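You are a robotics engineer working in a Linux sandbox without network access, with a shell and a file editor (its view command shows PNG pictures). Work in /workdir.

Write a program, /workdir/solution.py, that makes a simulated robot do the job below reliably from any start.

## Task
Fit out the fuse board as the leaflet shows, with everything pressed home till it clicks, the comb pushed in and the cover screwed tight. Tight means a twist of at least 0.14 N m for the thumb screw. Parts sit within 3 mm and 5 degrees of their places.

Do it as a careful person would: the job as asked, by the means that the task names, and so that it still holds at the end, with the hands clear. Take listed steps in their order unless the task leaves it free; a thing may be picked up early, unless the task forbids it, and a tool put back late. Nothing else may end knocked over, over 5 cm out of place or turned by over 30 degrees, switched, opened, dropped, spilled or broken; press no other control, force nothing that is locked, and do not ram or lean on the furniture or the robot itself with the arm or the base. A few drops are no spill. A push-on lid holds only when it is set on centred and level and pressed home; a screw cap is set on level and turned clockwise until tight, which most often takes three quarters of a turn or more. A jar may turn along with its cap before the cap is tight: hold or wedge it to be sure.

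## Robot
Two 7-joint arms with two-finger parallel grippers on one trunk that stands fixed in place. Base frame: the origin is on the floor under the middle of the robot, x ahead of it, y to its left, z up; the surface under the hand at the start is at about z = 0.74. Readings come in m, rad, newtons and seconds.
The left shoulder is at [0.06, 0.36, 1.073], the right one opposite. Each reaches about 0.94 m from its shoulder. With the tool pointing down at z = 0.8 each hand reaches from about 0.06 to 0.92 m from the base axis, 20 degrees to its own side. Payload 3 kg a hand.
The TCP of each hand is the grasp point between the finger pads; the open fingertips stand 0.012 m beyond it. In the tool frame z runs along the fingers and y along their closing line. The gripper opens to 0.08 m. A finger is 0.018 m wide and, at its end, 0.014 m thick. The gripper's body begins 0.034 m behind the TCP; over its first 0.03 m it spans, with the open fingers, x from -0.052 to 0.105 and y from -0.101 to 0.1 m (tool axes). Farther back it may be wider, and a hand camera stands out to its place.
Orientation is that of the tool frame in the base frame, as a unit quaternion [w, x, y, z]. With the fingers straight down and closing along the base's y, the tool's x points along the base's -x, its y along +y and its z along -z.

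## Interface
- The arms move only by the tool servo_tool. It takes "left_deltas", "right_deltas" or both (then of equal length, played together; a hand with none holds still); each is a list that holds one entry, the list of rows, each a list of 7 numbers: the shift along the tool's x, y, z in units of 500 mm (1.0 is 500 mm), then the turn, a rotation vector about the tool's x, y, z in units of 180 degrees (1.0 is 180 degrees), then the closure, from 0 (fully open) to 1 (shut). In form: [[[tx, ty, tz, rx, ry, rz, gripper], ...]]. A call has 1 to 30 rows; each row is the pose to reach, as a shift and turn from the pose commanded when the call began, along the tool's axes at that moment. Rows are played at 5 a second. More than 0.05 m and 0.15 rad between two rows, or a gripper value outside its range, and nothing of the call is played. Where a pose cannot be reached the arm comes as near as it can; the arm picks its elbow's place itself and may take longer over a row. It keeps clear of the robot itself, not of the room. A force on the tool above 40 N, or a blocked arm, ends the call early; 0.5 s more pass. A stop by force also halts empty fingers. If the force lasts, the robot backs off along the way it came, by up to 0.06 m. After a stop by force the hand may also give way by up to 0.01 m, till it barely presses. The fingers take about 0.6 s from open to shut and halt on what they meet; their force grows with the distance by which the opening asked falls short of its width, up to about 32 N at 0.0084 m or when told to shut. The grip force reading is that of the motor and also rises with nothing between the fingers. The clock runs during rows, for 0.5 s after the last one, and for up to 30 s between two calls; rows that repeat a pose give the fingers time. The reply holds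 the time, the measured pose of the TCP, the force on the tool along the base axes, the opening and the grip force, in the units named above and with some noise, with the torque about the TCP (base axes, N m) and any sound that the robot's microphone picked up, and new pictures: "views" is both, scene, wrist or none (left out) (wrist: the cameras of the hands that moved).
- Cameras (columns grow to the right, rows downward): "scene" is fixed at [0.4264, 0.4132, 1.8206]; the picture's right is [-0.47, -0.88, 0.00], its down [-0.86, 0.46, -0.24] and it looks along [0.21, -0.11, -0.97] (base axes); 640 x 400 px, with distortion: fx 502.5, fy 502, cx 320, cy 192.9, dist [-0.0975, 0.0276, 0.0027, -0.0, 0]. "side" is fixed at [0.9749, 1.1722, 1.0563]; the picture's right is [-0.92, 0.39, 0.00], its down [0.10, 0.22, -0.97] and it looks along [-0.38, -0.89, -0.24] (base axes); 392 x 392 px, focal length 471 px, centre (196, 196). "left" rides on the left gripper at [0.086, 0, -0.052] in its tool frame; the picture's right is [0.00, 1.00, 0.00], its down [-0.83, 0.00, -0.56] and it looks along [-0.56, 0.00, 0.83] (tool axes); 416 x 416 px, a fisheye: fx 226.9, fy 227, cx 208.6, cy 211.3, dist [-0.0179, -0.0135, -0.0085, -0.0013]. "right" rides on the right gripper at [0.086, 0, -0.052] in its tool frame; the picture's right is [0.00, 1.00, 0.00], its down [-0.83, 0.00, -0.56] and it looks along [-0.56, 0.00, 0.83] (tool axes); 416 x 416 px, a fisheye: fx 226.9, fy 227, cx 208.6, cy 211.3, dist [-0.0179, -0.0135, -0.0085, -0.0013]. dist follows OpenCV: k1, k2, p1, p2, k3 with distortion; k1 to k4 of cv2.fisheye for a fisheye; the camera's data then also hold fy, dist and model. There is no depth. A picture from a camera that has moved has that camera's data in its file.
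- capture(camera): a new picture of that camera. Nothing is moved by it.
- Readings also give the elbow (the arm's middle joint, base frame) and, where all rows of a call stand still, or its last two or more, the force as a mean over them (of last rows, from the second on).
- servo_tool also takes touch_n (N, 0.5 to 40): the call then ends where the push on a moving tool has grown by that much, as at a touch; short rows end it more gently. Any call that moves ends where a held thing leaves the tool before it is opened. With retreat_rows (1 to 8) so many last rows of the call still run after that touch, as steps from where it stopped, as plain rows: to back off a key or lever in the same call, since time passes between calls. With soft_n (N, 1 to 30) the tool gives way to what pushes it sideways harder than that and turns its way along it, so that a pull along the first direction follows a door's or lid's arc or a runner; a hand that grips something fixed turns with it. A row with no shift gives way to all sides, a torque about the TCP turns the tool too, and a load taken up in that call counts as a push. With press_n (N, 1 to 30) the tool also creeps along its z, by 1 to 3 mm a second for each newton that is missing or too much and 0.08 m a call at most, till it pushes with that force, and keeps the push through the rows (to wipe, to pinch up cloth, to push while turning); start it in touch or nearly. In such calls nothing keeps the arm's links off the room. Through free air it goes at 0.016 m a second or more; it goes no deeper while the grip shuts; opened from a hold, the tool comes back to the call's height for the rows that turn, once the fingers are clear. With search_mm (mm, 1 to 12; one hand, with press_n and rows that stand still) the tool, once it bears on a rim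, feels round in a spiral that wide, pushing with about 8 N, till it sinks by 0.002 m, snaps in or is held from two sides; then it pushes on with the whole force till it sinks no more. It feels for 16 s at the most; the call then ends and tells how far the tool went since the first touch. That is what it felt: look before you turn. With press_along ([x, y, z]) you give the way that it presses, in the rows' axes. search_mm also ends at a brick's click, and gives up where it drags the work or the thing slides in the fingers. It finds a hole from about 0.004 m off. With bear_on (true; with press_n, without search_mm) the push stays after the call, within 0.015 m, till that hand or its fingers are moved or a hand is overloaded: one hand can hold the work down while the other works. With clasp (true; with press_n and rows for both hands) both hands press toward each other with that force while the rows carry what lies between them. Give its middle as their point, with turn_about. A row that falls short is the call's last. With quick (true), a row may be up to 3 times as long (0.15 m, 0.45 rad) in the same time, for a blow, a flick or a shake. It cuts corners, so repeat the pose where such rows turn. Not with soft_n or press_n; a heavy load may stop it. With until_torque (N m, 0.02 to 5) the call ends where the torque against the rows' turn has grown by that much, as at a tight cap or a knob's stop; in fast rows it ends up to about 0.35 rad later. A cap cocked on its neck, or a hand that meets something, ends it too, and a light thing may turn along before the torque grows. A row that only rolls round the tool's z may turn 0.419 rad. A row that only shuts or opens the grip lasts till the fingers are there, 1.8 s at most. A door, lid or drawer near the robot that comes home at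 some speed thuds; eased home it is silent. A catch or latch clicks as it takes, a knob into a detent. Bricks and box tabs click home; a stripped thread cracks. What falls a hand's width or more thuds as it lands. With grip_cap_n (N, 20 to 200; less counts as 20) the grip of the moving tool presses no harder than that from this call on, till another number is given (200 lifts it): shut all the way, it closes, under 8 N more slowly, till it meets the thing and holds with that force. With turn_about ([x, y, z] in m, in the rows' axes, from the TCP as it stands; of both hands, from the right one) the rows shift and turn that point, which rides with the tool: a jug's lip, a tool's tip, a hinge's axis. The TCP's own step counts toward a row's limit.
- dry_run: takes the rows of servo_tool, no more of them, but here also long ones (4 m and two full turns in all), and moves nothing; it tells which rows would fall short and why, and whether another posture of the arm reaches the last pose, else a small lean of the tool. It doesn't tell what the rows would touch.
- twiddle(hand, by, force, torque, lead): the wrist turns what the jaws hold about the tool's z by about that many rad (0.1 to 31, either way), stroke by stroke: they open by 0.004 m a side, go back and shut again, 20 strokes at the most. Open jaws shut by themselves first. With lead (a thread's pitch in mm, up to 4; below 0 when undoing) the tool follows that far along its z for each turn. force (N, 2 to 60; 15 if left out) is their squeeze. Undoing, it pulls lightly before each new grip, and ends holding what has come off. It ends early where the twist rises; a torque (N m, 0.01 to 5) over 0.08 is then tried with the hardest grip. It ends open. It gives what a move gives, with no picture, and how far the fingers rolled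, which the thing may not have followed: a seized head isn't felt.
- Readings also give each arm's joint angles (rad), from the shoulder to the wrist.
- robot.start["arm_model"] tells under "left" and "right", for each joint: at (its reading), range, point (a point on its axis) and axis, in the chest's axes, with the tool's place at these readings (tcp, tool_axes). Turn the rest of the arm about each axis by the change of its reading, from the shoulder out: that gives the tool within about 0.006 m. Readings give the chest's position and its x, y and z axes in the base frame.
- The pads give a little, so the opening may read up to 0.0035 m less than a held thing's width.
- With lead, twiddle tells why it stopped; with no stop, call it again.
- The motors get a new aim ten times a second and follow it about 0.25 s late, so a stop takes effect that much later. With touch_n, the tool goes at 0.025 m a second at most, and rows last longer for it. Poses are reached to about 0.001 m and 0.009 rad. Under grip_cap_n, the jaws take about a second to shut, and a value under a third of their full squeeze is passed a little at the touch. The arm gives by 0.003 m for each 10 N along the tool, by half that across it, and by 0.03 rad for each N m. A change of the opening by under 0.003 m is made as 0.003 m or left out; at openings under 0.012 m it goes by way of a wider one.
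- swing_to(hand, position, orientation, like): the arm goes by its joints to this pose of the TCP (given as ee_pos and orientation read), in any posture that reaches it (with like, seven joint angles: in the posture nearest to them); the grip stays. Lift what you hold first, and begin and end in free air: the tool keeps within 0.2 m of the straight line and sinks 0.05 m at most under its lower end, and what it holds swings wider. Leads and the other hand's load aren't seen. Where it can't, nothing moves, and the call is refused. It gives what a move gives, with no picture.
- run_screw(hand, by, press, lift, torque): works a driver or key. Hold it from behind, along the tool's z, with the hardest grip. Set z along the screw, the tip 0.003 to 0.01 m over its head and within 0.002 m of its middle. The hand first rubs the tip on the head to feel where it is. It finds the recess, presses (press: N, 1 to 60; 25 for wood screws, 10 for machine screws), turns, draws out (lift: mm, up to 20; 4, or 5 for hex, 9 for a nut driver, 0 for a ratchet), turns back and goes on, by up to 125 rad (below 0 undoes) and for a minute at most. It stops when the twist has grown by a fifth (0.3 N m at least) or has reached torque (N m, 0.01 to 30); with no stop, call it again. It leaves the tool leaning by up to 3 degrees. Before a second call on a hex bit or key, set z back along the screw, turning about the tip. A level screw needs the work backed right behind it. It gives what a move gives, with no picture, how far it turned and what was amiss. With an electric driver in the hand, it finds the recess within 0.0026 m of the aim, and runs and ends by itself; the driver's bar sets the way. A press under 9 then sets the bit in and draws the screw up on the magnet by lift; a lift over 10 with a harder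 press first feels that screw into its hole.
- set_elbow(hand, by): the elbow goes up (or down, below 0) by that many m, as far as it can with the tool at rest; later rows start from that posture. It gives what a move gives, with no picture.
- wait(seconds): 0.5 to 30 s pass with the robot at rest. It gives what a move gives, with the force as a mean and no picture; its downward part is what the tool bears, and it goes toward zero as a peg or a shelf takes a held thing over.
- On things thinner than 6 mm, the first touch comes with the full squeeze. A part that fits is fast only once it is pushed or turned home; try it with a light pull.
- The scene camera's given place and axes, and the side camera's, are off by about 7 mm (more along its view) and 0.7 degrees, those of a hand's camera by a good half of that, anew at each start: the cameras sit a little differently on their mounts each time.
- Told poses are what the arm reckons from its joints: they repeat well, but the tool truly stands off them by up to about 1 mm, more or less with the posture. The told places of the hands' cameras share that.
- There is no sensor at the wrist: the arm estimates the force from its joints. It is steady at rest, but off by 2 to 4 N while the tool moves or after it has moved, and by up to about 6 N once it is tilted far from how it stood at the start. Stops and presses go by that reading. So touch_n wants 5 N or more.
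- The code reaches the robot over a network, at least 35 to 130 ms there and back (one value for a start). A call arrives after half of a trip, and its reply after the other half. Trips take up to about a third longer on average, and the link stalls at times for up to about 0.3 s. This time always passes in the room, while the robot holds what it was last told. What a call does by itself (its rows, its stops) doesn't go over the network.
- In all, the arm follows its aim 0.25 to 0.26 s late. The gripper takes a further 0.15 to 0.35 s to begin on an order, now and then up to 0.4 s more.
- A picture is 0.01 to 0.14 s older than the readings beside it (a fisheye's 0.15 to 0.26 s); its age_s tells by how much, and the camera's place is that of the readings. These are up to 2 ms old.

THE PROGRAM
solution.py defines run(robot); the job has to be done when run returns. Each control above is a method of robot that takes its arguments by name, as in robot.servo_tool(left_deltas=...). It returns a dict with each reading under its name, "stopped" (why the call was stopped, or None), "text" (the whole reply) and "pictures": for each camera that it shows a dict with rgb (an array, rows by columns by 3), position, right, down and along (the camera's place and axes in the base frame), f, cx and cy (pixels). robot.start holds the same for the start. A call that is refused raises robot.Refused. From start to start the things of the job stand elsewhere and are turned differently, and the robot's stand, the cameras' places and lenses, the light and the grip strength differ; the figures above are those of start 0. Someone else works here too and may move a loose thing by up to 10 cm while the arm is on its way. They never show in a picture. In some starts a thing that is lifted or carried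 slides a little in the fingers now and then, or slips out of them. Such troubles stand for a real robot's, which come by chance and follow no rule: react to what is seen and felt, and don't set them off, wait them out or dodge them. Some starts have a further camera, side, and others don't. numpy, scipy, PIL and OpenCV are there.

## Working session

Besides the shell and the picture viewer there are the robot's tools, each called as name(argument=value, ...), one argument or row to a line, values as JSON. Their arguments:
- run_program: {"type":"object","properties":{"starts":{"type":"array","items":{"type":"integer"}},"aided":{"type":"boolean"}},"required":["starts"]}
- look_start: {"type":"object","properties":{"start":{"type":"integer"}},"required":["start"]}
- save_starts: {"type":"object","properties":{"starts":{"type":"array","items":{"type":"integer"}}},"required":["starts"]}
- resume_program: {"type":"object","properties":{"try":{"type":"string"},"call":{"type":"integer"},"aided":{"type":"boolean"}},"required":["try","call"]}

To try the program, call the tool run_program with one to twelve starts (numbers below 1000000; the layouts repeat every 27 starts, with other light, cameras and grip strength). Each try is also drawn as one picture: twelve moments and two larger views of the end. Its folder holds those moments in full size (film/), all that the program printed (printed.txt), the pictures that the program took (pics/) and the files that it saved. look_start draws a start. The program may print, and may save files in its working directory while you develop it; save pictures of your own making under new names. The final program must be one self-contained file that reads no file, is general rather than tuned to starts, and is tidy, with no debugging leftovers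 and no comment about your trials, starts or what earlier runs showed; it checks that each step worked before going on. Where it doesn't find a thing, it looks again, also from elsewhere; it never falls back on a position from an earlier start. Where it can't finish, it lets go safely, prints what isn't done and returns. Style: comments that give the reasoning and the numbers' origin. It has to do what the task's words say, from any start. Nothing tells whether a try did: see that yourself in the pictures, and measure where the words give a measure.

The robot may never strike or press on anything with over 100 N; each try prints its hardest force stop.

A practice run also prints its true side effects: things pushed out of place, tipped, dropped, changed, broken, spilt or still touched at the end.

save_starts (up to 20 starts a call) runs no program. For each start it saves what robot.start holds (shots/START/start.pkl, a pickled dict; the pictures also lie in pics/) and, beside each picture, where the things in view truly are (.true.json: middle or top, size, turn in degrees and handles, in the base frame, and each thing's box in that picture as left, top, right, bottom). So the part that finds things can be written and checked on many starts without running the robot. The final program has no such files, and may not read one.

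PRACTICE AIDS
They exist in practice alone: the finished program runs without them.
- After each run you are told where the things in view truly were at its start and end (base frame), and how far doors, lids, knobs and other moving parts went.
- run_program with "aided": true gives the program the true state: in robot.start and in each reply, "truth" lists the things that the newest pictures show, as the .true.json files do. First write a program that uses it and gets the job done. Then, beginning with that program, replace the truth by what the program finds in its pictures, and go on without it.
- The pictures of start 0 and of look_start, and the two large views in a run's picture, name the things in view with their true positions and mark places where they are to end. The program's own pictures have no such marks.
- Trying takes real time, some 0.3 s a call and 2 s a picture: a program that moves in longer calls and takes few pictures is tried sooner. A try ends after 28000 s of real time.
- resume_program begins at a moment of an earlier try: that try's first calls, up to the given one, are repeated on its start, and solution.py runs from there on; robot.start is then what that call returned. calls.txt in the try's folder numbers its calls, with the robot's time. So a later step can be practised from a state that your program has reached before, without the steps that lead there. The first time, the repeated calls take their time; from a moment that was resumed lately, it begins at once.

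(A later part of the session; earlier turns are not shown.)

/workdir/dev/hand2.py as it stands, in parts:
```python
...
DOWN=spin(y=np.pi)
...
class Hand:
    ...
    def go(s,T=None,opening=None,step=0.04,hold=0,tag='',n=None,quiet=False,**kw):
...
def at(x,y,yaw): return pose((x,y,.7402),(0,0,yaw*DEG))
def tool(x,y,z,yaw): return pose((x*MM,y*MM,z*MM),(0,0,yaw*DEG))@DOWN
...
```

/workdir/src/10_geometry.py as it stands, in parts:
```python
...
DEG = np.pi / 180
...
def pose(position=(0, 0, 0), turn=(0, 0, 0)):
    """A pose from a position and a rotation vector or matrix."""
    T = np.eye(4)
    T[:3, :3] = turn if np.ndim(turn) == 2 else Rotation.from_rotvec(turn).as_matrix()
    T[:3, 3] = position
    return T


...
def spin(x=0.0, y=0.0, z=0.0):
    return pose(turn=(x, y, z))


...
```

run_program(
  starts=[0],
)

```text
start 0: the program ran to its end; ended at 152 s after 94 calls; force stops 1, the hardest at 40 N; side effects: none; picture: runs/012_start0/film.png
truly, at the start (base frame, m): fuse board box middle [0.682, 0.244, 0.771], turned -140.0 degrees; comb busbar middle [0.517, 0.317, 0.748], turned -125.0 degrees; cable entry plate middle [0.564, 0.456, 0.753], turned -135.0 degrees; cable entry plate middle [0.584, 0.407, 0.753], turned -134.0 degrees; fuse board cover middle [0.914, 0.468, 0.763], turned -132.0 degrees; red main switch middle [0.603, -0.042, 0.778], turned -117.0 degrees; blue residual current switch middle [0.571, 0.091, 0.778], turned -140.0 degrees; yellow twenty-five amp breaker middle [0.425, 0.068, 0.778], turned -129.0 degrees; blue twenty amp breaker middle [0.502, 0.18, 0.778], turned -132.0 degrees; grey sixteen amp breaker middle [0.389, -0.031, 0.778], turned -149.0 degrees; grey sixteen amp breaker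 middle [0.473, 0.157, 0.778], turned -135.0 degrees; red ten amp breaker middle [0.515, 0.044, 0.778], turned -134.0 degrees; green six amp breaker middle [0.51, -0.071, 0.778], turned -169.0 degrees; blue neutral bar middle [0.379, 0.27, 0.752], turned -134.0 degrees; green earth bar middle [0.318, 0.084, 0.752], turned -106.0 degrees; blanking plug middle [0.67, 0.487, 0.748], turned -116.0 degrees
truly, at the end (base frame, m): fuse board box middle [0.682, 0.245, 0.771], turned -140.0 degrees; comb busbar middle [0.515, 0.316, 0.748], turned -125.0 degrees; cable entry plate middle [0.564, 0.456, 0.753], turned -135.0 degrees; cable entry plate middle [0.584, 0.407, 0.753], turned -134.0 degrees; fuse board cover middle [0.914, 0.468, 0.763], turned -132.0 degrees; red main switch middle [0.603, -0.042, 0.778], turned -117.0 degrees; blue residual current switch middle [0.571, 0.091, 0.778], turned -140.0 degrees; yellow twenty-five amp breaker middle [0.425, 0.068, 0.778], turned -129.0 degrees; blue twenty amp breaker middle [0.502, 0.18, 0.778], turned -132.0 degrees; grey sixteen amp breaker middle [0.389, -0.031, 0.778], turned -149.0 degrees; grey sixteen amp breaker middle [0.473, 0.157, 0.778], turned -135.0 degrees; red ten amp breaker middle [0.515, 0.044, 0.778], turned -134.0 degrees; green six amp breaker middle [0.51, -0.071, 0.778], turned -169.0 degrees; blue neutral bar middle [0.379, 0.27, 0.752], turned -134.0 degrees; green earth bar middle [0.318, 0.084, 0.752], turned -106.0 degrees; blanking plug middle [0.67, 0.487, 0.748], turned -116.0 degrees
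0.17] o 0.0 0.0 ['stops so far: 1, the hardest at 40 N']
  up l t106.6 p [700.1 399.7  23.9] err [ -2.8  -0.1 -11.5] [11. 32.  3.] f [-0.8 -1.   0.4] tq [ 0.17 -0.05 -0.18] o 0.0 0.0 ['stops so far: 1, the hardest at 40 N']
{'press_n': 20, 'soft_n': 1} l t110.5 p [704.6 399.3  14. ] err [ 4.6 -1.1 -3.7] [-47. -72. -25.] f [-1.6 -1.  16.4] tq [-0.21 -0.58 -0.13] o 0.0 0.1 ['stops so far: 1, the hardest at 40 N']
  after l t111.7 p [704.5 399.5  14.1] err [-0.1  0.2  0.1] [7. 1. 1.] f [ 0.  -1.2 18.3] tq [-0.21 -0.45 -0.11] o 0.0 0.0 ['stops so far: 1, the hardest at 40 N']
  up l t112.9 p [700.8 399.8  22.6] err [ -3.8   0.5 -11.4] [14. 22. -1.] f [-0.7 -0.8  0.5] tq [0.31 0.17 0.02] o 0.0 0.1 ['stops so far: 1, the hardest at 40 N']
{'press_n': 28, 'soft_n': 3} l t116.8 p [705.6 398.4  13.3] err [ 5.6 -2.  -4.4] [-56. -87. -18.] f [-1.6 -2.4 23. ] tq [-0.16 -0.2  -0.16] o 0.0002 0.7 ['stops so far: 1, the hardest at 40 N']
  after l t118.0 p [705.6 398.4  13.3] err [0. 0. 0.] [-0. -0. -1.] f [-1.4 -1.9 29.2] tq [-0.12 -0.14 -0.13] o 0.0002 0.8 ['stops so far: 1, the hardest at 40 N']
  up l t119.2 p [700.1 398.8  17.4] err [ -5.5   0.4 -15.9] [ 1. 19. -0.] f [-0.1 -0.5  0. ] tq [ 0.18  0.22 -0.14] o 0.0 0.0 ['stops so far: 1, the hardest at 40 N']
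 l t124.1 p [ -0.2  89.5 100.2] err [-0.2 -0.5  0.2] [ 4. -0. -1.] f [0.7 0.8 0.7] tq [-0.06  0.14 -0.05] o 0.0 0.1 ['stops so far: 1, the hardest at 40 N']
q [ 0.08   0.771  0.223  1.555 -0.208  0.836 -0.497]
leaflet l t128.3 p [ -0.6 168.9 100.3] err [ -0.6 -61.1   0.3] [ 4. -0. -1.] f [1.9 0.4 0.2] tq [-0.13  0.26 -0.2 ] o 0.0 0.1 ['stops so far: 1, the hardest at 40 N', "stopped in row 18 (left hand): the force on the tool changed by as much as was asked; the commanded pose now lies on the row's line, as far along as the tool got"]
 l t130.0 p [  0.4  49.3 100.4] err [ 0.4 -0.7  0.4] [-4.  0. -1.] f [1.4 0.4 0.3] tq [-0.14  0.07 -0.19] o 0.0 0.0 ['stops so far: 1, the hardest at 40 N']
(0.3, 0.05) q [ 0.375 -0.52   0.511  2.58   0.279  1.042 -0.119] [-0.0428, 0.3571, 1.383]
(0.7, 0.25) q [ 0.021  0.332  0.169  1.677 -0.063  1.141 -0.59 ] [0.2392, 0.3421, 1.3451]
(0.3, 0.2) q [ 0.265 -0.88   0.311  2.838  0.255  1.175 -0.433] [-0.1329, 0.3859, 1.335]
(0.5, -0.1) q [ 0.279  0.339  0.599  1.737 -0.209  1.133  0.145] [0.21, 0.2692, 1.348]
(0.8, 0.6) q [-0.391  0.929  0.188  0.705 -0.154  1.518 -1.066] [0.3449, 0.4611, 1.1979]
(0.5, 0.3) q [-0.3   -0.311  0.421  2.433  0.145  1.002 -0.775] [0.0459, 0.321, 1.3971]
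```

```bash
cd /workdir; cut -c1-330 runs/012_start0/printed.txt
```

```text
 l t9.0 p [760.4 569.9  30.4] err [ 0.4 -0.1  0.4] [-2.  1. -0.] f [-0.8 -0.6  0.1] tq [-0.14 -0.09 -0.2 ] o 0.0 25.5 
q [-0.339  0.976  0.063  1.354 -0.068  0.812 -1.044]
touch l t10.7 p [760.  569.6  12. ] err [ 0.  -0.4  7. ] [-2.  1. -0.] f [-1.7  0.1  0.6] tq [ 0.03 -0.18 -0.07] o 0.0 24.8 ["stopped in row 1 (left hand): the force on the tool changed by as much as was asked; the commanded pose now lies on the row's line, as far along as the tool got"]
rest l t11.9 p [760.1 569.8  12.1] err [0.1 0.2 0.1] [0. 0. 0.] f [-1.8  0.1  0.8] tq [ 0.05 -0.16 -0.07] o 0.0 25.2 
{'press_n': 20} l t26.9 p [760.7 570.   12.1] err [ 0.7  0.4 -0.9] [ 2. -1. -0.] f [-11.   -4.6  17.9] tq [ 0.16  0.25 -0.1 ] o 0.0 24.4 
  after l t28.1 p [760.7 570.   12.1] err [0. 0. 0.] [0. 0. 0.] f [-12.1  -4.9  19.9] tq [ 0.16  0.23 -0.09] o 0.0 24.2 
  up l t29.3 p [760.2 570.4  20.5] err [ -0.5   0.4 -11.6] [-2.  1.  0.] f [-1.1 -1.2  0.4] tq [ 0.03  0.05 -0.21] o 0.0 25.4 
{'press_n': 20, 'soft_n': 1} l t33.2 p [759.8 569.5  12.1] err [-0.2 -0.1 -0.9] [-3. -1.  6.] f [-2.  -1.  16.9] tq [-0.05  0.26 -0.11] o 0.0 24.6 
  after l t34.4 p [759.8 569.5  12.1] err [0. 0. 0.] [0. 0. 0.] f [-0.1 -0.6 20.1] tq [-0.05  0.26 -0.1 ] o 0.0 24.8 
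  up l t35.6 p [756.4 568.7  18.1] err [ -3.4  -0.8 -14. ] [-9. 10. -2.] f [-0.8 -1.   0. ] tq [ 0.04  0.17 -0.06] o 0.0 24.7 
{'press_n': 28, 'soft_n': 3} l t39.5 p [760.6 569.5  12. ] err [ 0.6 -0.1 -1. ] [0. 0. 4.] f [-5.8 -1.6 23.3] tq [-0.02 -0.39  0.08] o 0.0 24.6 
  after l t40.7 p [760.6 569.5  12. ] err [0. 0. 0.] [0. 0. 0.] f [-4.7 -1.2 28.9] tq [ 0.   -0.4   0.07] o 0.0 25.1 
  up l t41.9 p [755.9 567.8  13.3] err [ -4.7  -1.7 -18.7] [-6. 22. -1.] f [-0.6 -1.2  1.1] tq [ 0.18  0.08 -0.3 ] o 0.0 25.0 
 l t48.6 p [470.2 270.5  29. ] err [ 0.2  0.5 -1. ] [ 1.  2. -0.] f [-1.   0.1  0.2] tq [-0.13 -0.02  0.  ] o 0.0 24.9 
q [ 0.024  0.358  0.134  2.615 -0.274  0.178 -0.368]
touch l t49.6 p [470.3 270.2  27.8] err [ 0.3  0.2 22.8] [ 3.  1. -0.] f [-0.1 -0.8  1.6] tq [0.22 0.11 0.04] o 0.0 25.3 ["stopped in row 1 (left hand): the force on the tool changed by as much as was asked; the commanded pose now lies on the row's line, as far along as the tool got"]
rest l t50.9 p [470.4 270.2  27.8] err [0.1 0.  0. ] [-2.  1.  0.] f [-0.6 -0.4  1.6] tq [0.15 0.02 0.06] o 0.0 24.5 
  d l t53.1 p [470.1 270.2  28.1] err [-0.2 -0.   4.3] [-1. -2. -0.] f [ 0.1 -0.1  1.2] tq [ 0.14  0.22 -0.28] o 0.0099 0.1 ['stops so far: 1, the hardest at 40 N', 'stopped in row 2 (left hand): the force on the tool passed its limit at 40 N (the readings are from after the stop); the commanded pose is now the measured one']
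{'press_n': 20} l t65.5 p [471.3 270.4  28. ] err [ 1.   0.2 -0.8] [ 1. -7. -0.] f [-4.6  0.9 18.7] tq [ 0.11 -0.05  0.09] o 0.0 0.2 ['stops so far: 1, the hardest at 40 N']
  after l t66.7 p [471.3 270.4  28. ] err [0. 0. 0.] [0. 0. 0.] f [-4.6  0.3 19.3] tq [ 0.11 -0.05  0.08] o 0.0 0.0 ['stops so far: 1, the hardest at 40 N']
  up l t67.9 p [470.1 270.9  40.2] err [-1.2  0.5 -7.8] [-1.  9. -2.] f [ 0.4 -0.2 -0. ] tq [ 0.13  0.09 -0.22] o 0.0 0.0 ['stops so far: 1, the hardest at 40 N']
{'press_n': 20, 'soft_n': 1} l t71.8 p [470.5 269.6  27.9] err [ 0.2 -0.6 -0.9] [ 10. -13.   6.] f [-1.5 -0.5 18. ] tq [ 0.   -0.08 -0.04] o 0.0 0.0 ['stops so far: 1, the hardest at 40 N']
  after l t73.0 p [470.5 269.6  27.9] err [0. 0. 0.] [0. 0. 0.] f [-0.7 -1.9 18.3] tq [ 0.   -0.06 -0.05] o 0.0 0.0 ['stops so far: 1, the hardest at 40 N']
  up l t74.2 p [468.1 270.9  38.8] err [-2.4  1.3 -9.1] [ 3. 14.  0.] f [-2.7 -1.3  0.2] tq [ 0.34 -0.29 -0.11] o 0.0 0.1 ['stops so far: 1, the hardest at 40 N']
{'press_n': 28, 'soft_n': 3} l t78.1 p [470.9 269.6  27.6] err [ 0.6 -0.6 -1.2] [  5. -26.  -3.] f [-3.1  0.2 24.8] tq [ 0.2   0.03 -0.02] o 0.0002 0.4 ['stops so far: 1, the hardest at 40 N']
  after l t79.3 p [470.9 269.6  27.6] err [0. 0. 0.] [0. 0. 0.] f [-1.8  1.  28.1] tq [ 0.2   0.03 -0.02] o 0.0002 0.6 ['stops so far: 1, the hardest at 40 N']
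  up l t80.5 p [467.8 270.3  37.6] err [ -3.1   0.7 -10. ] [-0. 15.  0.] f [-1.8  1.1 -0.3] tq [-0.09 -0.08 -0.23] o 0.0 0.1 ['stops so far: 1, the hardest at 40 N']
 l t86.6 p [700.2 399.9  29.7] err [ 0.2 -0.1 -0.3] [ 2. -1.  1.] f [ 0.4 -0.9  1.2] tq [ 0.15  0.24 -0.01] o 0.0 0.0 ['stops so far: 1, the hardest at 40 N']
q [-0.173  0.74   0.113  1.824 -0.14   0.585 -0.756]
touch l t88.1 p [700.  400.4  16.7] err [ 0.   0.4 11.7] [ 1. -3.  1.] f [-1.6  0.3  1.2] tq [-0.1  -0.01 -0.17] o 0.0 0.1 ['stops so far: 1, the hardest at 40 N', "stopped in row 1 (left hand): the force on the tool changed by as much as was asked; the commanded pose now lies on the row's line, as far along as the tool got"]
rest l t89.3 p [700.  400.3  16.6] err [ 0.  -0.1 -0.1] [1. 2. 0.] f [-1.6  0.3  1.3] tq [-0.12 -0.02 -0.18] o 0.0 0.1 ['stops so far: 1, the hardest at 40 N']
{'press_n': 20} l t104.2 p [702.9 399.8  15.4] err [ 2.9 -0.6 -2.3] [-10. -30.  -3.] f [-5.6  0.1 17.2] tq [-0.57 -0.54 -0.17] o 0.0 0.1 ['stops so far: 1, the hardest at 40 N']
  after l t105.4 p [703.  399.8  15.4] err [0.1 0.  0. ] [0. 0. 0.] f [-5.9  0.2 19.7] tq [-0.56 -0.54 -0.17] o 0.0 0.0 ['stops so far: 1, the hardest at 40 N']
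  up l t106.6 p [700.1 399.7  23.9] err [ -2.8  -0.1 -11.5] [11. 32.  3.] f [-0.8 -1.   0.4] tq [ 0.17 -0.05 -0.18] o 0.0 0.0 ['stops so far: 1, the hardest at 40 N']
{'press_n': 20, 'soft_n': 1} l t110.5 p [704.6 399.3  14. ] err [ 4.6 -1.1 -3.7] [-47. -72. -25.] f [-1.6 -1.  16.4] tq [-0.21 -0.58 -0.13] o 0.0 0.1 ['stops so far: 1, the hardest at 40 N']
  after l t111.7 p [704.5 399.5  14.1] err [-0.1  0.2  0.1] [7. 1. 1.] f [ 0.  -1.2 18.3] tq [-0.21 -0.45 -0.11] o 0.0 0.0 ['stops so far: 1, the hardest at 40 N']
  up l t112.9 p [700.8 399.8  22.6] err [ -3.8   0.5 -11.4] [14. 22. -1.] f [-0.7 -0.8  0.5] tq [0.31 0.17 0.02] o 0.0 0.1 ['stops so far: 1, the hardest at 40 N']
{'press_n': 28, 'soft_n': 3} l t116.8 p [705.6 398.4  13.3] err [ 5.6 -2.  -4.4] [-56. -87. -18.] f [-1.6 -2.4 23. ] tq [-0.16 -0.2  -0.16] o 0.0002 0.7 ['stops so far: 1, the hardest at 40 N']
  after l t118.0 p [705.6 398.4  13.3] err [0. 0. 0.] [-0. -0. -1.] f [-1.4 -1.9 29.2] tq [-0.12 -0.14 -0.13] o 0.0002 0.8 ['stops so far: 1, the hardest at 40 N']
  up l t119.2 p [700.1 398.8  17.4] err [ -5.5   0.4 -15.9] [ 1. 19. -0.] f [-0.1 -0.5  0. ] tq [ 0.18  0.22 -0.14] o 0.0 0.0 ['stops so far: 1, the hardest at 40 N']
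 l t124.1 p [ -0.2  89.5 100.2] err [-0.2 -0.5  0.2] [ 4. -0. -1.] f [0.7 0.8 0.7] tq [-0.06  0.14 -0.05] o 0.0 0.1 ['stops so far: 1, the hardest at 40 N']
q [ 0.08   0.771  0.223  1.555 -0.208  0.836 -0.497]
leaflet l t128.3 p [ -0.6 168.9 100.3] err [ -0.6 -61.1   0.3] [ 4. -0. -1.] f [1.9 0.4 0.2] tq [-0.13  0.26 -0.2 ] o 0.0 0.1 ['stops so far: 1, the hardest at 40 N', "stopped in row 18 (left hand): the force on the tool changed by as much as was asked; the commanded pose now lies on the row's line, as far along as the tool got"
 l t130.0 p [  0.4  49.3 100.4] err [ 0.4 -0.7  0.4] [-4.  0. -1.] f [1.4 0.4 0.3] tq [-0.14  0.07 -0.19] o 0.0 0.0 ['stops so far: 1, the hardest at 40 N']
(0.3, 0.05) q [ 0.375 -0.52   0.511  2.58   0.279  1.042 -0.119] [-0.0428, 0.3571, 1.383]
(0.7, 0.25) q [ 0.021  0.332  0.169  1.677 -0.063  1.141 -0.59 ] [0.2392, 0.3421, 1.3451]
(0.3, 0.2) q [ 0.265 -0.88   0.311  2.838  0.255  1.175 -0.433] [-0.1329, 0.3859, 1.335]
(0.5, -0.1) q [ 0.279  0.339  0.599  1.737 -0.209  1.133  0.145] [0.21, 0.2692, 1.348]
(0.8, 0.6) q [-0.391  0.929  0.188  0.705 -0.154  1.518 -1.066] [0.3449, 0.4611, 1.1979]
(0.5, 0.3) q [-0.3   -0.311  0.421  2.433  0.145  1.002 -0.775] [0.0459, 0.321, 1.3971]
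```

```bash
cd /workdir; cat > dev/e7.py <<'EOF'
import pickle
def run(robot):
    L=Hand(robot,'left'); R=Hand(robot,'right'); data=[]
    up=lambda T,z: pose([T[0,3],T[1,3],z],T[:3,:3])
    R.go(up(R.cmd,1.1),quiet=True); R.go(pose((.35,-.45,1.1),(0,0,0))@DOWN,quiet=True)
    L.go(up(L.cmd,1.08),quiet=True)
    def shot(T,tag):
        r=L.go(T,hold=1,quiet=True,views='wrist')
        data.append(dict(tag=tag,T=L.T,q=L.q,open=L.open,pic=r['pictures']['left'],truth=r['truth']))
    for rad,az in ((.45,30),(.7,22),(.7,0),(.45,0),(.45,-30),(.45,-60),(.7,-45),(.7,-22)):
        a=az*DEG; shot(pose((.06+rad*np.cos(a),.36+rad*np.sin(a),1.08),(0,0,a))@DOWN,'high')
    tr=robot.start['truth']; b=[t for t in tr if 'box' in t['name']][0]; B=at(*b['centre'][:2],b['yaw'])
    L.go(B@tool(0,-60,340,90),quiet=True)
    for x,y,z,yaw,tx,ty in ((0,0,170,90,0,0),(0,-10,130,170,0,0),(0,-10,130,10,0,0),(0,-30,130,90,25,0),(0,-30,130,90,-25,0),(0,-60,130,90,0,25),(0,20,130,90,0,-20)):
        shot(B@tool(x,y,z,yaw)@spin(x=tx*DEG,y=ty*DEG),'box')
    L.go(B@tool(0,-60,150,90),quiet=True)
    for x,y in ((-280,-60),(-330,-150),(-200,-150),(-80,-170),(40,-190),(170,-230),(190,-110),(300,-90),(200,-10),(300,0)):
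        shot(B@tool(x,y,130,90),'low')
    pickle.dump(dict(views=data,truth=tr),open('data.pkl','wb'))
EOF
cat src/10_geometry.py dev/hand2.py dev/e7.py > solution.py
```

```text
(no output)
```

run_program(
  starts=[0,1,2,3,4,5,8,11,13,16,17,21],
  aided=true,
)

```text
start 0: the program ran to its end; ended at 62 s after 30 calls; force stops 0; side effects: none; picture: runs/013_start0/film.png
truly, at the start (base frame, m): fuse board box middle [0.682, 0.244, 0.771], turned -140.0 degrees; comb busbar middle [0.517, 0.317, 0.748], turned -125.0 degrees; cable entry plate middle [0.564, 0.456, 0.753], turned -135.0 degrees; cable entry plate middle [0.584, 0.407, 0.753], turned -134.0 degrees; fuse board cover middle [0.914, 0.468, 0.763], turned -132.0 degrees; red main switch middle [0.603, -0.042, 0.778], turned -117.0 degrees; blue residual current switch middle [0.571, 0.091, 0.778], turned -140.0 degrees; yellow twenty-five amp breaker middle [0.425, 0.068, 0.778], turned -129.0 degrees; blue twenty amp breaker middle [0.502, 0.18, 0.778], turned -132.0 degrees; grey sixteen amp breaker middle [0.389, -0.031, 0.778], turned -149.0 degrees; grey sixteen amp breaker middle [0.473, 0.157, 0.778], turned -135.0 degrees; red ten amp breaker middle [0.515, 0.044, 0.778], turned -134.0 degrees; green six amp breaker middle [0.51, -0.071, 0.778], turned -169.0 degrees; blue neutral bar middle [0.379, 0.27, 0.752], turned -134.0 degrees; green earth bar middle [0.318, 0.084, 0.752], turned -106.0 degrees; blanking plug middle [0.67, 0.487, 0.748], turned -116.0 degrees
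truly, at the end (base frame, m): fuse board box middle [0.682, 0.244, 0.771], turned -140.0 degrees; comb busbar middle [0.517, 0.317, 0.748], turned -125.0 degrees; cable entry plate middle [0.564, 0.456, 0.753], turned -135.0 degrees; cable entry plate middle [0.584, 0.407, 0.753], turned -134.0 degrees; fuse board cover middle [0.914, 0.468, 0.763], turned -132.0 degrees; red main switch middle [0.603, -0.042, 0.778], turned -117.0 degrees; blue residual current switch middle [0.571, 0.091, 0.778], turned -140.0 degrees; yellow twenty-five amp breaker middle [0.425, 0.068, 0.778], turned -129.0 degrees; blue twenty amp breaker middle [0.502, 0.18, 0.778], turned -132.0 degrees; grey sixteen amp breaker middle [0.389, -0.031, 0.778], turned -149.0 degrees; grey sixteen amp breaker middle [0.473, 0.157, 0.778], turned -135.0 degrees; red ten amp breaker middle [0.515, 0.044, 0.778], turned -134.0 degrees; green six amp breaker middle [0.51, -0.071, 0.778], turned -169.0 degrees; blue neutral bar middle [0.379, 0.27, 0.752], turned -134.0 degrees; green earth bar middle [0.318, 0.084, 0.752], turned -106.0 degrees; blanking plug middle [0.67, 0.487, 0.748], turned -116.0 degrees

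start 1: the program ran to its end; ended at 63 s after 30 calls; force stops 0; side effects: none; picture: runs/013_start1/film.png
truly, at the start (base frame, m): fuse board box middle [0.697, 0.218, 0.771], turned -133.0 degrees; comb busbar middle [0.549, 0.28, 0.748], turned -129.0 degrees; cable entry plate middle [0.507, 0.377, 0.753], turned -141.0 degrees; cable entry plate middle [0.575, 0.388, 0.753], turned -141.0 degrees; fuse board cover middle [0.921, 0.432, 0.763], turned -137.0 degrees; red main switch middle [0.562, -0.013, 0.778], turned -157.0 degrees; blue residual current switch middle [0.615, 0.045, 0.778], turned -134.0 degrees; yellow twenty-five amp breaker middle [0.408, 0.072, 0.778], turned -144.0 degrees; blue twenty amp breaker middle [0.53, 0.162, 0.778], turned -134.0 degrees; grey sixteen amp breaker middle [0.386, -0.01, 0.778], turned -153.0 degrees; grey sixteen amp breaker middle [0.458, 0.161, 0.778], turned -119.0 degrees; red ten amp breaker middle [0.444, 0.094, 0.778], turned -135.0 degrees; green six amp breaker middle [0.484, -0.036, 0.778], turned -138.0 degrees; blue neutral bar middle [0.468, 0.287, 0.752], turned -140.0 degrees; green earth bar middle [0.321, 0.1, 0.752], turned -160.0 degrees; blanking plug middle [0.66, 0.397, 0.748], turned -160.0 degrees
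truly, at the end (base frame, m): fuse board box middle [0.697, 0.218, 0.771], turned -133.0 degrees; comb busbar middle [0.549, 0.28, 0.748], turned -129.0 degrees; cable entry plate middle [0.507, 0.377, 0.753], turned -141.0 degrees; cable entry plate middle [0.575, 0.388, 0.753], turned -141.0 degrees; fuse board cover middle [0.921, 0.432, 0.763], turned -137.0 degrees; red main switch middle [0.562, -0.013, 0.778], turned -157.0 degrees; blue residual current switch middle [0.615, 0.045, 0.778], turned -134.0 degrees; yellow twenty-five amp breaker middle [0.408, 0.072, 0.778], turned -144.0 degrees; blue twenty amp breaker middle [0.53, 0.162, 0.778], turned -134.0 degrees; grey sixteen amp breaker middle [0.386, -0.01, 0.778], turned -153.0 degrees; grey sixteen amp breaker middle [0.458, 0.161, 0.778], turned -119.0 degrees; red ten amp breaker middle [0.444, 0.094, 0.778], turned -135.0 degrees; green six amp breaker middle [0.484, -0.036, 0.778], turned -138.0 degrees; blue neutral bar middle [0.468, 0.287, 0.752], turned -140.0 degrees; green earth bar middle [0.321, 0.1, 0.752], turned -160.0 degrees; blanking plug middle [0.66, 0.397, 0.748], turned -160.0 degrees

start 2: the program ran to its end; ended at 60 s after 30 calls; force stops 0; side effects: none; picture: runs/013_start2/film.png
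truly, at the start (base frame, m): fuse board box middle [0.702, 0.245, 0.771], turned -147.0 degrees; comb busbar middle [0.552, 0.341, 0.748], turned -115.0 degrees; cable entry plate middle [0.599, 0.477, 0.753], turned -134.0 degrees; cable entry plate middle [0.661, 0.425, 0.753], turned -134.0 degrees; fuse board cover middle [0.927, 0.495, 0.763], turned -134.0 degrees; red main switch middle [0.567, -0.027, 0.778], turned -141.0 degrees; blue residual current switch middle [0.611, 0.059, 0.778], turned -159.0 degrees; yellow twenty-five amp breaker middle [0.399, 0.071, 0.778], turned -136.0 degrees; blue twenty amp breaker middle [0.51, 0.177, 0.778], turned -145.0 degrees; grey sixteen amp breaker middle [0.361, 0.016, 0.778], turned -136.0 degrees; grey sixteen amp breaker middle [0.486, 0.123, 0.778], turned -129.0 degrees; red ten amp breaker middle [0.435, 0.09, 0.778], turned -140.0 degrees; green six amp breaker middle [0.46, -0.074, 0.778], turned -160.0 degrees; blue neutral bar middle [0.427, 0.248, 0.752], turned -143.0 degrees; green earth bar middle [0.309, 0.172, 0.752], turned -142.0 degrees; blanking plug middle [0.659, 0.499, 0.748], turned -135.0 degrees
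truly, at the end (base frame, m): fuse board box middle [0.702, 0.245, 0.771], turned -147.0 degrees; comb busbar middle [0.552, 0.341, 0.748], turned -115.0 degrees; cable entry plate middle [0.599, 0.477, 0.753], turned -134.0 degrees; cable entry plate middle [0.661, 0.425, 0.753], turned -134.0 degrees; fuse board cover middle [0.927, 0.495, 0.763], turned -134.0 degrees; red main switch middle [0.567, -0.027, 0.778], turned -141.0 degrees; blue residual current switch middle [0.611, 0.059, 0.778], turned -159.0 degrees; yellow twenty-five amp breaker middle [0.399, 0.071, 0.778], turned -136.0 degrees; blue twenty amp breaker middle [0.51, 0.177, 0.778], turned -145.0 degrees; grey sixteen amp breaker middle [0.361, 0.016, 0.778], turned -136.0 degrees; grey sixteen amp breaker middle [0.486, 0.123, 0.778], turned -129.0 degrees; red ten amp breaker middle [0.435, 0.09, 0.778], turned -140.0 degrees; green six amp breaker middle [0.46, -0.074, 0.778], turned -160.0 degrees; blue neutral bar middle [0.427, 0.248, 0.752], turned -143.0 degrees; green earth bar middle [0.309, 0.172, 0.752], turned -142.0 degrees; blanking plug middle [0.659, 0.499, 0.748], turned -135.0 degrees

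start 3: the program ran to its end; ended at 63 s after 30 calls; force stops 0; side effects: none; picture: runs/013_start3/film.png
truly, at the start (base frame, m): fuse board box middle [0.728, 0.247, 0.771], turned -135.0 degrees; comb busbar middle [0.56, 0.296, 0.748], turned -150.0 degrees; cable entry plate middle [0.559, 0.411, 0.753], turned -158.0 degrees; cable entry plate middle [0.638, 0.414, 0.753], turned -143.0 degrees; fuse board cover middle [0.928, 0.475, 0.763], turned -134.0 degrees; red main switch middle [0.568, 0.044, 0.778], turned -157.0 degrees; blue residual current switch middle [0.612, 0.101, 0.778], turned -143.0 degrees; yellow twenty-five amp breaker middle [0.401, 0.086, 0.778], turned -140.0 degrees; blue twenty amp breaker middle [0.503, 0.195, 0.778], turned -158.0 degrees; grey sixteen amp breaker middle [0.442, -0.054, 0.778], turned -127.0 degrees; grey sixteen amp breaker middle [0.488, 0.125, 0.778], turned -128.0 degrees; red ten amp breaker middle [0.431, 0.118, 0.778], turned -132.0 degrees; green six amp breaker middle [0.476, 0.003, 0.778], turned -166.0 degrees; blue neutral bar middle [0.434, 0.235, 0.752], turned -153.0 degrees; green earth bar middle [0.319, 0.151, 0.752], turned -113.0 degrees; blanking plug middle [0.667, 0.502, 0.748], turned -128.0 degrees
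truly, at the end (base frame, m): fuse board box middle [0.728, 0.247, 0.771], turned -135.0 degrees; comb busbar middle [0.56, 0.296, 0.748], turned -150.0 degrees; cable entry plate middle [0.559, 0.411, 0.753], turned -158.0 degrees; cable entry plate middle [0.638, 0.414, 0.753], turned -143.0 degrees; fuse board cover middle [0.928, 0.475, 0.763], turned -134.0 degrees; red main switch middle [0.568, 0.044, 0.778], turned -157.0 degrees; blue residual current switch middle [0.612, 0.101, 0.778], turned -143.0 degrees; yellow twenty-five amp breaker middle [0.401, 0.086, 0.778], turned -140.0 degrees; blue twenty amp breaker middle [0.503, 0.195, 0.778], turned -158.0 degrees; grey sixteen amp breaker middle [0.442, -0.054, 0.778], turned -127.0 degrees; grey sixteen amp breaker middle [0.488, 0.125, 0.778], turned -128.0 degrees; red ten amp breaker middle [0.431, 0.118, 0.778], turned -132.0 degrees; green six amp breaker middle [0.476, 0.003, 0.778], turned -166.0 degrees; blue neutral bar middle [0.434, 0.235, 0.752], turned -153.0 degrees; green earth bar middle [0.319, 0.151, 0.752], turned -113.0 degrees; blanking plug middle [0.667, 0.502, 0.748], turned -128.0 degrees

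start 4: the program ran to its end; ended at 60 s after 30 calls; force stops 0; side effects: none; picture: runs/013_start4/film.png
truly, at the start (base frame, m): fuse board box middle [0.707, 0.226, 0.771], turned -137.0 degrees; comb busbar middle [0.533, 0.334, 0.748], turned -140.0 degrees; cable entry plate middle [0.588, 0.318, 0.753], turned -114.0 degrees; cable entry plate middle [0.667, 0.383, 0.753], turned -104.0 degrees; fuse board cover middle [0.949, 0.456, 0.763], turned -134.0 degrees; red main switch middle [0.568, -0.023, 0.778], turned -170.0 degrees; blue residual current switch middle [0.614, 0.048, 0.778], turned -135.0 degrees; yellow twenty-five amp breaker middle [0.398, 0.079, 0.778], turned -142.0 degrees; blue twenty amp breaker middle [0.525, 0.16, 0.778], turned -135.0 degrees; grey sixteen amp breaker middle [0.431, -0.052, 0.778], turned -153.0 degrees; grey sixteen amp breaker middle [0.51, 0.12, 0.778], turned -136.0 degrees; red ten amp breaker middle [0.457, 0.098, 0.778], turned -114.0 degrees; green six amp breaker middle [0.477, -0.025, 0.778], turned -135.0 degrees; blue neutral bar middle [0.453, 0.337, 0.752], turned -134.0 degrees; green earth bar middle [0.366, 0.235, 0.752], turned -128.0 degrees; blanking plug middle [0.794, 0.5, 0.748], turned -136.0 degrees
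truly, at the end (base frame, m): fuse board box middle [0.707, 0.226, 0.771], turned -137.0 degrees; comb busbar middle [0.533, 0.334, 0.748], turned -140.0 degrees; cable entry plate middle [0.588, 0.318, 0.753], turned -114.0 degrees; cable entry plate middle [0.667, 0.383, 0.753], turned -104.0 degrees; fuse board cover middle [0.949, 0.456, 0.763], turned -134.0 degrees; red main switch middle [0.568, -0.023, 0.778], turned -170.0 degrees; blue residual current switch middle [0.614, 0.048, 0.778], turned -135.0 degrees; yellow twenty-five amp breaker middle [0.398, 0.079, 0.778], turned -142.0 degrees; blue twenty amp breaker middle [0.525, 0.16, 0.778], turned -135.0 degrees; grey sixteen amp breaker middle [0.431, -0.052, 0.778], turned -153.0 degrees; grey sixteen amp breaker middle [0.51, 0.12, 0.778], turned -136.0 degrees; red ten amp breaker middle [0.457, 0.098, 0.778], turned -114.0 degrees; green six amp breaker middle [0.477, -0.025, 0.778], turned -135.0 degrees; blue neutral bar middle [0.453, 0.337, 0.752], turned -134.0 degrees; green earth bar middle [0.366, 0.235, 0.752], turned -128.0 degrees; blanking plug middle [0.794, 0.5, 0.748], turned -136.0 degrees

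start 5: the program ran to its end; ended at 62 s after 30 calls; force stops 0; side effects: none; picture: runs/013_start5/film.png
truly, at the start (base frame, m): fuse board box middle [0.694, 0.239, 0.771], turned -134.0 degrees; comb busbar middle [0.53, 0.277, 0.748], turned -140.0 degrees; cable entry plate middle [0.568, 0.455, 0.753], turned -138.0 degrees; cable entry plate middle [0.578, 0.384, 0.753], turned -141.0 degrees; fuse board cover middle [0.922, 0.465, 0.763], turned -119.0 degrees; red main switch middle [0.604, -0.055, 0.778], turned -153.0 degrees; blue residual current switch middle [0.581, 0.101, 0.778], turned -127.0 degrees; yellow twenty-five amp breaker middle [0.533, 0.05, 0.778], turned -144.0 degrees; blue twenty amp breaker middle [0.491, 0.188, 0.778], turned -137.0 degrees; grey sixteen amp breaker middle [0.398, 0.081, 0.778], turned -129.0 degrees; grey sixteen amp breaker middle [0.457, 0.149, 0.778], turned -136.0 degrees; red ten amp breaker middle [0.421, 0.12, 0.778], turned -142.0 degrees; green six amp breaker middle [0.528, -0.102, 0.778], turned -122.0 degrees; blue neutral bar middle [0.446, 0.321, 0.752], turned -140.0 degrees; green earth bar middle [0.315, 0.187, 0.752], turned -144.0 degrees; blanking plug middle [0.688, 0.473, 0.748], turned -155.0 degrees
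truly, at the end (base frame, m): fuse board box middle [0.694, 0.239, 0.771], turned -134.0 degrees; comb busbar middle [0.53, 0.277, 0.748], turned -140.0 degrees; cable entry plate middle [0.568, 0.455, 0.753], turned -138.0 degrees; cable entry plate middle [0.578, 0.384, 0.753], turned -141.0 degrees; fuse board cover middle [0.922, 0.465, 0.763], turned -119.0 degrees; red main switch middle [0.604, -0.055, 0.778], turned -153.0 degrees; blue residual current switch middle [0.581, 0.101, 0.778], turned -127.0 degrees; yellow twenty-five amp breaker middle [0.533, 0.05, 0.778], turned -144.0 degrees; blue twenty amp breaker middle [0.491, 0.188, 0.778], turned -137.0 degrees; grey sixteen amp breaker middle [0.398, 0.081, 0.778], turned -129.0 degrees; grey sixteen amp breaker middle [0.457, 0.149, 0.778], turned -136.0 degrees; red ten amp breaker middle [0.421, 0.12, 0.778], turned -142.0 degrees; green six amp breaker middle [0.528, -0.102, 0.778], turned -122.0 degrees; blue neutral bar middle [0.446, 0.321, 0.752], turned -140.0 degrees; green earth bar middle [0.315, 0.187, 0.752], turned -144.0 degrees; blanking plug middle [0.688, 0.473, 0.748], turned -155.0 degrees

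start 8: the program ran to its end; ended at 61 s after 30 calls; force stops 0; side effects: none; picture: runs/013_start8/film.png
truly, at the start (base frame, m): fuse board box middle [0.684, 0.27, 0.771], turned -134.0 degrees; comb busbar middle [0.528, 0.327, 0.748], turned -148.0 degrees; cable entry plate middle [0.611, 0.434, 0.753], turned -138.0 degrees; cable entry plate middle [0.661, 0.419, 0.753], turned -143.0 degrees; fuse board cover middle [0.923, 0.486, 0.763], turned -146.0 degrees; red main switch middle [0.527, 0.046, 0.778], turned -146.0 degrees; blue residual current switch middle [0.591, 0.095, 0.778], turned -160.0 degrees; yellow twenty-five amp breaker middle [0.408, 0.067, 0.778], turned -130.0 degrees; blue twenty amp breaker middle [0.524, 0.182, 0.778], turned -151.0 degrees; grey sixteen amp breaker middle [0.371, 0.003, 0.778], turned -126.0 degrees; grey sixteen amp breaker middle [0.482, 0.158, 0.778], turned -136.0 degrees; red ten amp breaker middle [0.446, 0.118, 0.778], turned -148.0 degrees; green six amp breaker middle [0.509, -0.094, 0.778], turned -146.0 degrees; blue neutral bar middle [0.421, 0.208, 0.752], turned -126.0 degrees; green earth bar middle [0.345, 0.141, 0.752], turned -119.0 degrees; blanking plug middle [0.672, 0.502, 0.748], turned -157.0 degrees
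truly, at the end (base frame, m): fuse board box middle [0.684, 0.27, 0.771], turned -134.0 degrees; comb busbar middle [0.528, 0.327, 0.748], turned -148.0 degrees; cable entry plate middle [0.611, 0.434, 0.753], turned -138.0 degrees; cable entry plate middle [0.661, 0.419, 0.753], turned -143.0 degrees; fuse board cover middle [0.923, 0.486, 0.763], turned -146.0 degrees; red main switch middle [0.527, 0.046, 0.778], turned -146.0 degrees; blue residual current switch middle [0.591, 0.095, 0.778], turned -160.0 degrees; yellow twenty-five amp breaker middle [0.408, 0.067, 0.778], turned -130.0 degrees; blue twenty amp breaker middle [0.524, 0.182, 0.778], turned -151.0 degrees; grey sixteen amp breaker middle [0.371, 0.003, 0.778], turned -126.0 degrees; grey sixteen amp breaker middle [0.482, 0.158, 0.778], turned -136.0 degrees; red ten amp breaker middle [0.446, 0.118, 0.778], turned -148.0 degrees; green six amp breaker middle [0.509, -0.094, 0.778], turned -146.0 degrees; blue neutral bar middle [0.421, 0.208, 0.752], turned -126.0 degrees; green earth bar middle [0.345, 0.141, 0.752], turned -119.0 degrees; blanking plug middle [0.672, 0.502, 0.748], turned -157.0 degrees

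start 11: the program ran to its end; ended at 64 s after 30 calls; force stops 0; side effects: none; picture: runs/013_start11/film.png
truly, at the start (base frame, m): fuse board box middle [0.702, 0.266, 0.771], turned -133.0 degrees; comb busbar middle [0.521, 0.312, 0.748], turned -127.0 degrees; cable entry plate middle [0.526, 0.415, 0.753], turned -136.0 degrees; cable entry plate middle [0.621, 0.41, 0.753], turned -135.0 degrees; fuse board cover middle [0.933, 0.451, 0.763], turned -129.0 degrees; red main switch middle [0.562, -0.015, 0.778], turned -171.0 degrees; blue residual current switch middle [0.598, 0.102, 0.778], turned -131.0 degrees; yellow twenty-five amp breaker middle [0.427, 0.072, 0.778], turned -130.0 degrees; blue twenty amp breaker middle [0.506, 0.185, 0.778], turned -139.0 degrees; grey sixteen amp breaker middle [0.349, 0.034, 0.778], turned -146.0 degrees; grey sixteen amp breaker middle [0.483, 0.141, 0.778], turned -130.0 degrees; red ten amp breaker middle [0.439, 0.124, 0.778], turned -131.0 degrees; green six amp breaker middle [0.437, -0.024, 0.778], turned -104.0 degrees; blue neutral bar middle [0.426, 0.301, 0.752], turned -148.0 degrees; green earth bar middle [0.423, 0.209, 0.752], turned -138.0 degrees; blanking plug middle [0.689, 0.478, 0.748], turned -129.0 degrees
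truly, at the end (base frame, m): fuse board box middle [0.702, 0.266, 0.771], turned -133.0 degrees; comb busbar middle [0.521, 0.312, 0.748], turned -127.0 degrees; cable entry plate middle [0.526, 0.415, 0.753], turned -136.0 degrees; cable entry plate middle [0.621, 0.41, 0.753], turned -135.0 degrees; fuse board cover middle [0.933, 0.451, 0.763], turned -129.0 degrees; red main switch middle [0.562, -0.015, 0.778], turned -171.0 degrees; blue residual current switch middle [0.598, 0.102, 0.778], turned -131.0 degrees; yellow twenty-five amp breaker middle [0.427, 0.072, 0.778], turned -130.0 degrees; blue twenty amp breaker middle [0.506, 0.185, 0.778], turned -139.0 degrees; grey sixteen amp breaker middle [0.349, 0.034, 0.778], turned -146.0 degrees; grey sixteen amp breaker middle [0.483, 0.141, 0.778], turned -130.0 degrees; red ten amp breaker middle [0.439, 0.124, 0.778], turned -131.0 degrees; green six amp breaker middle [0.437, -0.024, 0.778], turned -104.0 degrees; blue neutral bar middle [0.426, 0.301, 0.752], turned -148.0 degrees; green earth bar middle [0.423, 0.209, 0.752], turned -138.0 degrees; blanking plug middle [0.689, 0.478, 0.748], turned -129.0 degrees

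start 13: the program ran to its end; ended at 61 s after 30 calls; force stops 0; side effects: none; picture: runs/013_start13/film.png
truly, at the start (base frame, m): fuse board box middle [0.674, 0.249, 0.771], turned -133.0 degrees; comb busbar middle [0.509, 0.298, 0.748], turned -143.0 degrees; cable entry plate middle [0.617, 0.485, 0.753], turned -143.0 degrees; cable entry plate middle [0.574, 0.414, 0.753], turned -122.0 degrees; fuse board cover middle [0.894, 0.445, 0.763], turned -132.0 degrees; red main switch middle [0.516, 0.032, 0.778], turned -145.0 degrees; blue residual current switch middle [0.592, 0.086, 0.778], turned -145.0 degrees; yellow twenty-five amp breaker middle [0.403, 0.097, 0.778], turned -136.0 degrees; blue twenty amp breaker middle [0.529, 0.164, 0.778], turned -130.0 degrees; grey sixteen amp breaker middle [0.426, -0.054, 0.778], turned -139.0 degrees; grey sixteen amp breaker middle [0.487, 0.152, 0.778], turned -133.0 degrees; red ten amp breaker middle [0.441, 0.13, 0.778], turned -146.0 degrees; green six amp breaker middle [0.471, -0.039, 0.778], turned -138.0 degrees; blue neutral bar middle [0.426, 0.284, 0.752], turned -126.0 degrees; green earth bar middle [0.362, 0.195, 0.752], turned -127.0 degrees; blanking plug middle [0.696, 0.477, 0.748], turned -115.0 degrees
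truly, at the end (base frame, m): fuse board box middle [0.674, 0.249, 0.771], turned -133.0 degrees; comb busbar middle [0.509, 0.298, 0.748], turned -143.0 degrees; cable entry plate middle [0.617, 0.485, 0.753], turned -143.0 degrees; cable entry plate middle [0.574, 0.414, 0.753], turned -122.0 degrees; fuse board cover middle [0.894, 0.445, 0.763], turned -132.0 degrees; red main switch middle [0.516, 0.032, 0.778], turned -145.0 degrees; blue residual current switch middle [0.592, 0.086, 0.778], turned -145.0 degrees; yellow twenty-five amp breaker middle [0.403, 0.097, 0.778], turned -136.0 degrees; blue twenty amp breaker middle [0.529, 0.164, 0.778], turned -130.0 degrees; grey sixteen amp breaker middle [0.426, -0.054, 0.778], turned -139.0 degrees; grey sixteen amp breaker middle [0.487, 0.152, 0.778], turned -133.0 degrees; red ten amp breaker middle [0.441, 0.13, 0.778], turned -146.0 degrees; green six amp breaker middle [0.471, -0.039, 0.778], turned -138.0 degrees; blue neutral bar middle [0.426, 0.284, 0.752], turned -126.0 degrees; green earth bar middle [0.362, 0.195, 0.752], turned -127.0 degrees; blanking plug middle [0.696, 0.477, 0.748], turned -115.0 degrees

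start 16: the program ran to its end; ended at 60 s after 30 calls; force stops 0; side effects: none; picture: runs/013_start16/film.png
truly, at the start (base frame, m): fuse board box middle [0.69, 0.265, 0.771], turned -135.0 degrees; comb busbar middle [0.515, 0.335, 0.748], turned -143.0 degrees; cable entry plate middle [0.613, 0.467, 0.753], turned -143.0 degrees; cable entry plate middle [0.645, 0.401, 0.753], turned -120.0 degrees; fuse board cover middle [0.931, 0.484, 0.763], turned -131.0 degrees; red main switch middle [0.552, -0.007, 0.778], turned -144.0 degrees; blue residual current switch middle [0.585, 0.102, 0.778], turned -137.0 degrees; yellow twenty-five amp breaker middle [0.429, 0.066, 0.778], turned -142.0 degrees; blue twenty amp breaker middle [0.503, 0.209, 0.778], turned -145.0 degrees; grey sixteen amp breaker middle [0.368, -0.016, 0.778], turned -121.0 degrees; grey sixteen amp breaker middle [0.476, 0.167, 0.778], turned -137.0 degrees; red ten amp breaker middle [0.489, 0.074, 0.778], turned -131.0 degrees; green six amp breaker middle [0.474, -0.083, 0.778], turned -129.0 degrees; blue neutral bar middle [0.379, 0.24, 0.752], turned -141.0 degrees; green earth bar middle [0.298, 0.176, 0.752], turned -145.0 degrees; blanking plug middle [0.694, 0.475, 0.748], turned -145.0 degrees
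truly, at the end (base frame, m): fuse board box middle [0.69, 0.265, 0.771], turned -135.0 degrees; comb busbar middle [0.515, 0.335, 0.748], turned -143.0 degrees; cable entry plate middle [0.613, 0.467, 0.753], turned -143.0 degrees; cable entry plate middle [0.645, 0.401, 0.753], turned -120.0 degrees; fuse board cover middle [0.931, 0.484, 0.763], turned -131.0 degrees; red main switch middle [0.552, -0.007, 0.778], turned -144.0 degrees; blue residual current switch middle [0.585, 0.102, 0.778], turned -137.0 degrees; yellow twenty-five amp breaker middle [0.429, 0.066, 0.778], turned -142.0 degrees; blue twenty amp breaker middle [0.503, 0.209, 0.778], turned -145.0 degrees; grey sixteen amp breaker middle [0.368, -0.016, 0.778], turned -121.0 degrees; grey sixteen amp breaker middle [0.476, 0.167, 0.778], turned -137.0 degrees; red ten amp breaker middle [0.489, 0.074, 0.778], turned -131.0 degrees; green six amp breaker middle [0.474, -0.083, 0.778], turned -129.0 degrees; blue neutral bar middle [0.379, 0.24, 0.752], turned -141.0 degrees; green earth bar middle [0.298, 0.176, 0.752], turned -145.0 degrees; blanking plug middle [0.694, 0.475, 0.748], turned -145.0 degrees

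start 17: the program ran to its end; ended at 59 s after 30 calls; force stops 0; side effects: none; picture: runs/013_start17/film.png
truly, at the start (base frame, m): fuse board box middle [0.707, 0.241, 0.771], turned -124.0 degrees; comb busbar middle [0.534, 0.318, 0.748], turned -139.0 degrees; cable entry plate middle [0.537, 0.393, 0.753], turned -109.0 degrees; cable entry plate middle [0.631, 0.402, 0.753], turned -117.0 degrees; fuse board cover middle [0.95, 0.461, 0.763], turned -137.0 degrees; red main switch middle [0.592, -0.037, 0.778], turned -151.0 degrees; blue residual current switch middle [0.587, 0.075, 0.778], turned -144.0 degrees; yellow twenty-five amp breaker middle [0.41, 0.079, 0.778], turned -153.0 degrees; blue twenty amp breaker middle [0.508, 0.183, 0.778], turned -136.0 degrees; grey sixteen amp breaker middle [0.379, 0.018, 0.778], turned -160.0 degrees; grey sixteen amp breaker middle [0.486, 0.137, 0.778], turned -141.0 degrees; red ten amp breaker middle [0.466, 0.1, 0.778], turned -131.0 degrees; green six amp breaker middle [0.506, -0.061, 0.778], turned -154.0 degrees; blue neutral bar middle [0.469, 0.334, 0.752], turned -143.0 degrees; green earth bar middle [0.292, 0.12, 0.752], turned -103.0 degrees; blanking plug middle [0.69, 0.48, 0.748], turned -124.0 degrees
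truly, at the end (base frame, m): fuse board box middle [0.707, 0.241, 0.771], turned -124.0 degrees; comb busbar middle [0.534, 0.318, 0.748], turned -139.0 degrees; cable entry plate middle [0.537, 0.393, 0.753], turned -109.0 degrees; cable entry plate middle [0.631, 0.402, 0.753], turned -117.0 degrees; fuse board cover middle [0.95, 0.461, 0.763], turned -137.0 degrees; red main switch middle [0.592, -0.037, 0.778], turned -151.0 degrees; blue residual current switch middle [0.587, 0.075, 0.778], turned -144.0 degrees; yellow twenty-five amp breaker middle [0.41, 0.079, 0.778], turned -153.0 degrees; blue twenty amp breaker middle [0.508, 0.183, 0.778], turned -136.0 degrees; grey sixteen amp breaker middle [0.379, 0.018, 0.778], turned -160.0 degrees; grey sixteen amp breaker middle [0.486, 0.137, 0.778], turned -141.0 degrees; red ten amp breaker middle [0.466, 0.1, 0.778], turned -131.0 degrees; green six amp breaker middle [0.506, -0.061, 0.778], turned -154.0 degrees; blue neutral bar middle [0.469, 0.334, 0.752], turned -143.0 degrees; green earth bar middle [0.292, 0.12, 0.752], turned -103.0 degrees; blanking plug middle [0.69, 0.48, 0.748], turned -124.0 degrees

start 21: the program ran to its end; ended at 60 s after 30 calls; force stops 0; side effects: none; picture: runs/013_start21/film.png
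truly, at the start (base frame, m): fuse board box middle [0.715, 0.217, 0.771], turned -137.0 degrees; comb busbar middle [0.556, 0.296, 0.748], turned -143.0 degrees; cable entry plate middle [0.572, 0.386, 0.753], turned -124.0 degrees; cable entry plate middle [0.693, 0.387, 0.753], turned -138.0 degrees; fuse board cover middle [0.923, 0.454, 0.763], turned -140.0 degrees; red main switch middle [0.512, 0.023, 0.778], turned -148.0 degrees; blue residual current switch middle [0.581, 0.072, 0.778], turned -143.0 degrees; yellow twenty-five amp breaker middle [0.415, 0.077, 0.778], turned -141.0 degrees; blue twenty amp breaker middle [0.492, 0.184, 0.778], turned -134.0 degrees; grey sixteen amp breaker middle [0.362, 0.063, 0.778], turned -134.0 degrees; grey sixteen amp breaker middle [0.489, 0.124, 0.778], turned -132.0 degrees; red ten amp breaker middle [0.427, 0.128, 0.778], turned -136.0 degrees; green six amp breaker middle [0.583, -0.094, 0.778], turned -139.0 degrees; blue neutral bar middle [0.496, 0.323, 0.752], turned -112.0 degrees; green earth bar middle [0.348, 0.193, 0.752], turned -153.0 degrees; blanking plug middle [0.642, 0.438, 0.748], turned -161.0 degrees
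truly, at the end (base frame, m): fuse board box middle [0.715, 0.217, 0.771], turned -137.0 degrees; comb busbar middle [0.556, 0.296, 0.748], turned -143.0 degrees; cable entry plate middle [0.572, 0.386, 0.753], turned -124.0 degrees; cable entry plate middle [0.693, 0.387, 0.753], turned -138.0 degrees; fuse board cover middle [0.923, 0.454, 0.763], turned -140.0 degrees; red main switch middle [0.512, 0.023, 0.778], turned -148.0 degrees; blue residual current switch middle [0.581, 0.072, 0.778], turned -143.0 degrees; yellow twenty-five amp breaker middle [0.415, 0.077, 0.778], turned -141.0 degrees; blue twenty amp breaker middle [0.492, 0.184, 0.778], turned -134.0 degrees; grey sixteen amp breaker middle [0.362, 0.063, 0.778], turned -134.0 degrees; grey sixteen amp breaker middle [0.489, 0.124, 0.778], turned -132.0 degrees; red ten amp breaker middle [0.427, 0.128, 0.778], turned -136.0 degrees; green six amp breaker middle [0.583, -0.094, 0.778], turned -139.0 degrees; blue neutral bar middle [0.496, 0.323, 0.752], turned -112.0 degrees; green earth bar middle [0.348, 0.193, 0.752], turned -153.0 degrees; blanking plug middle [0.642, 0.438, 0.748], turned -161.0 degrees
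```

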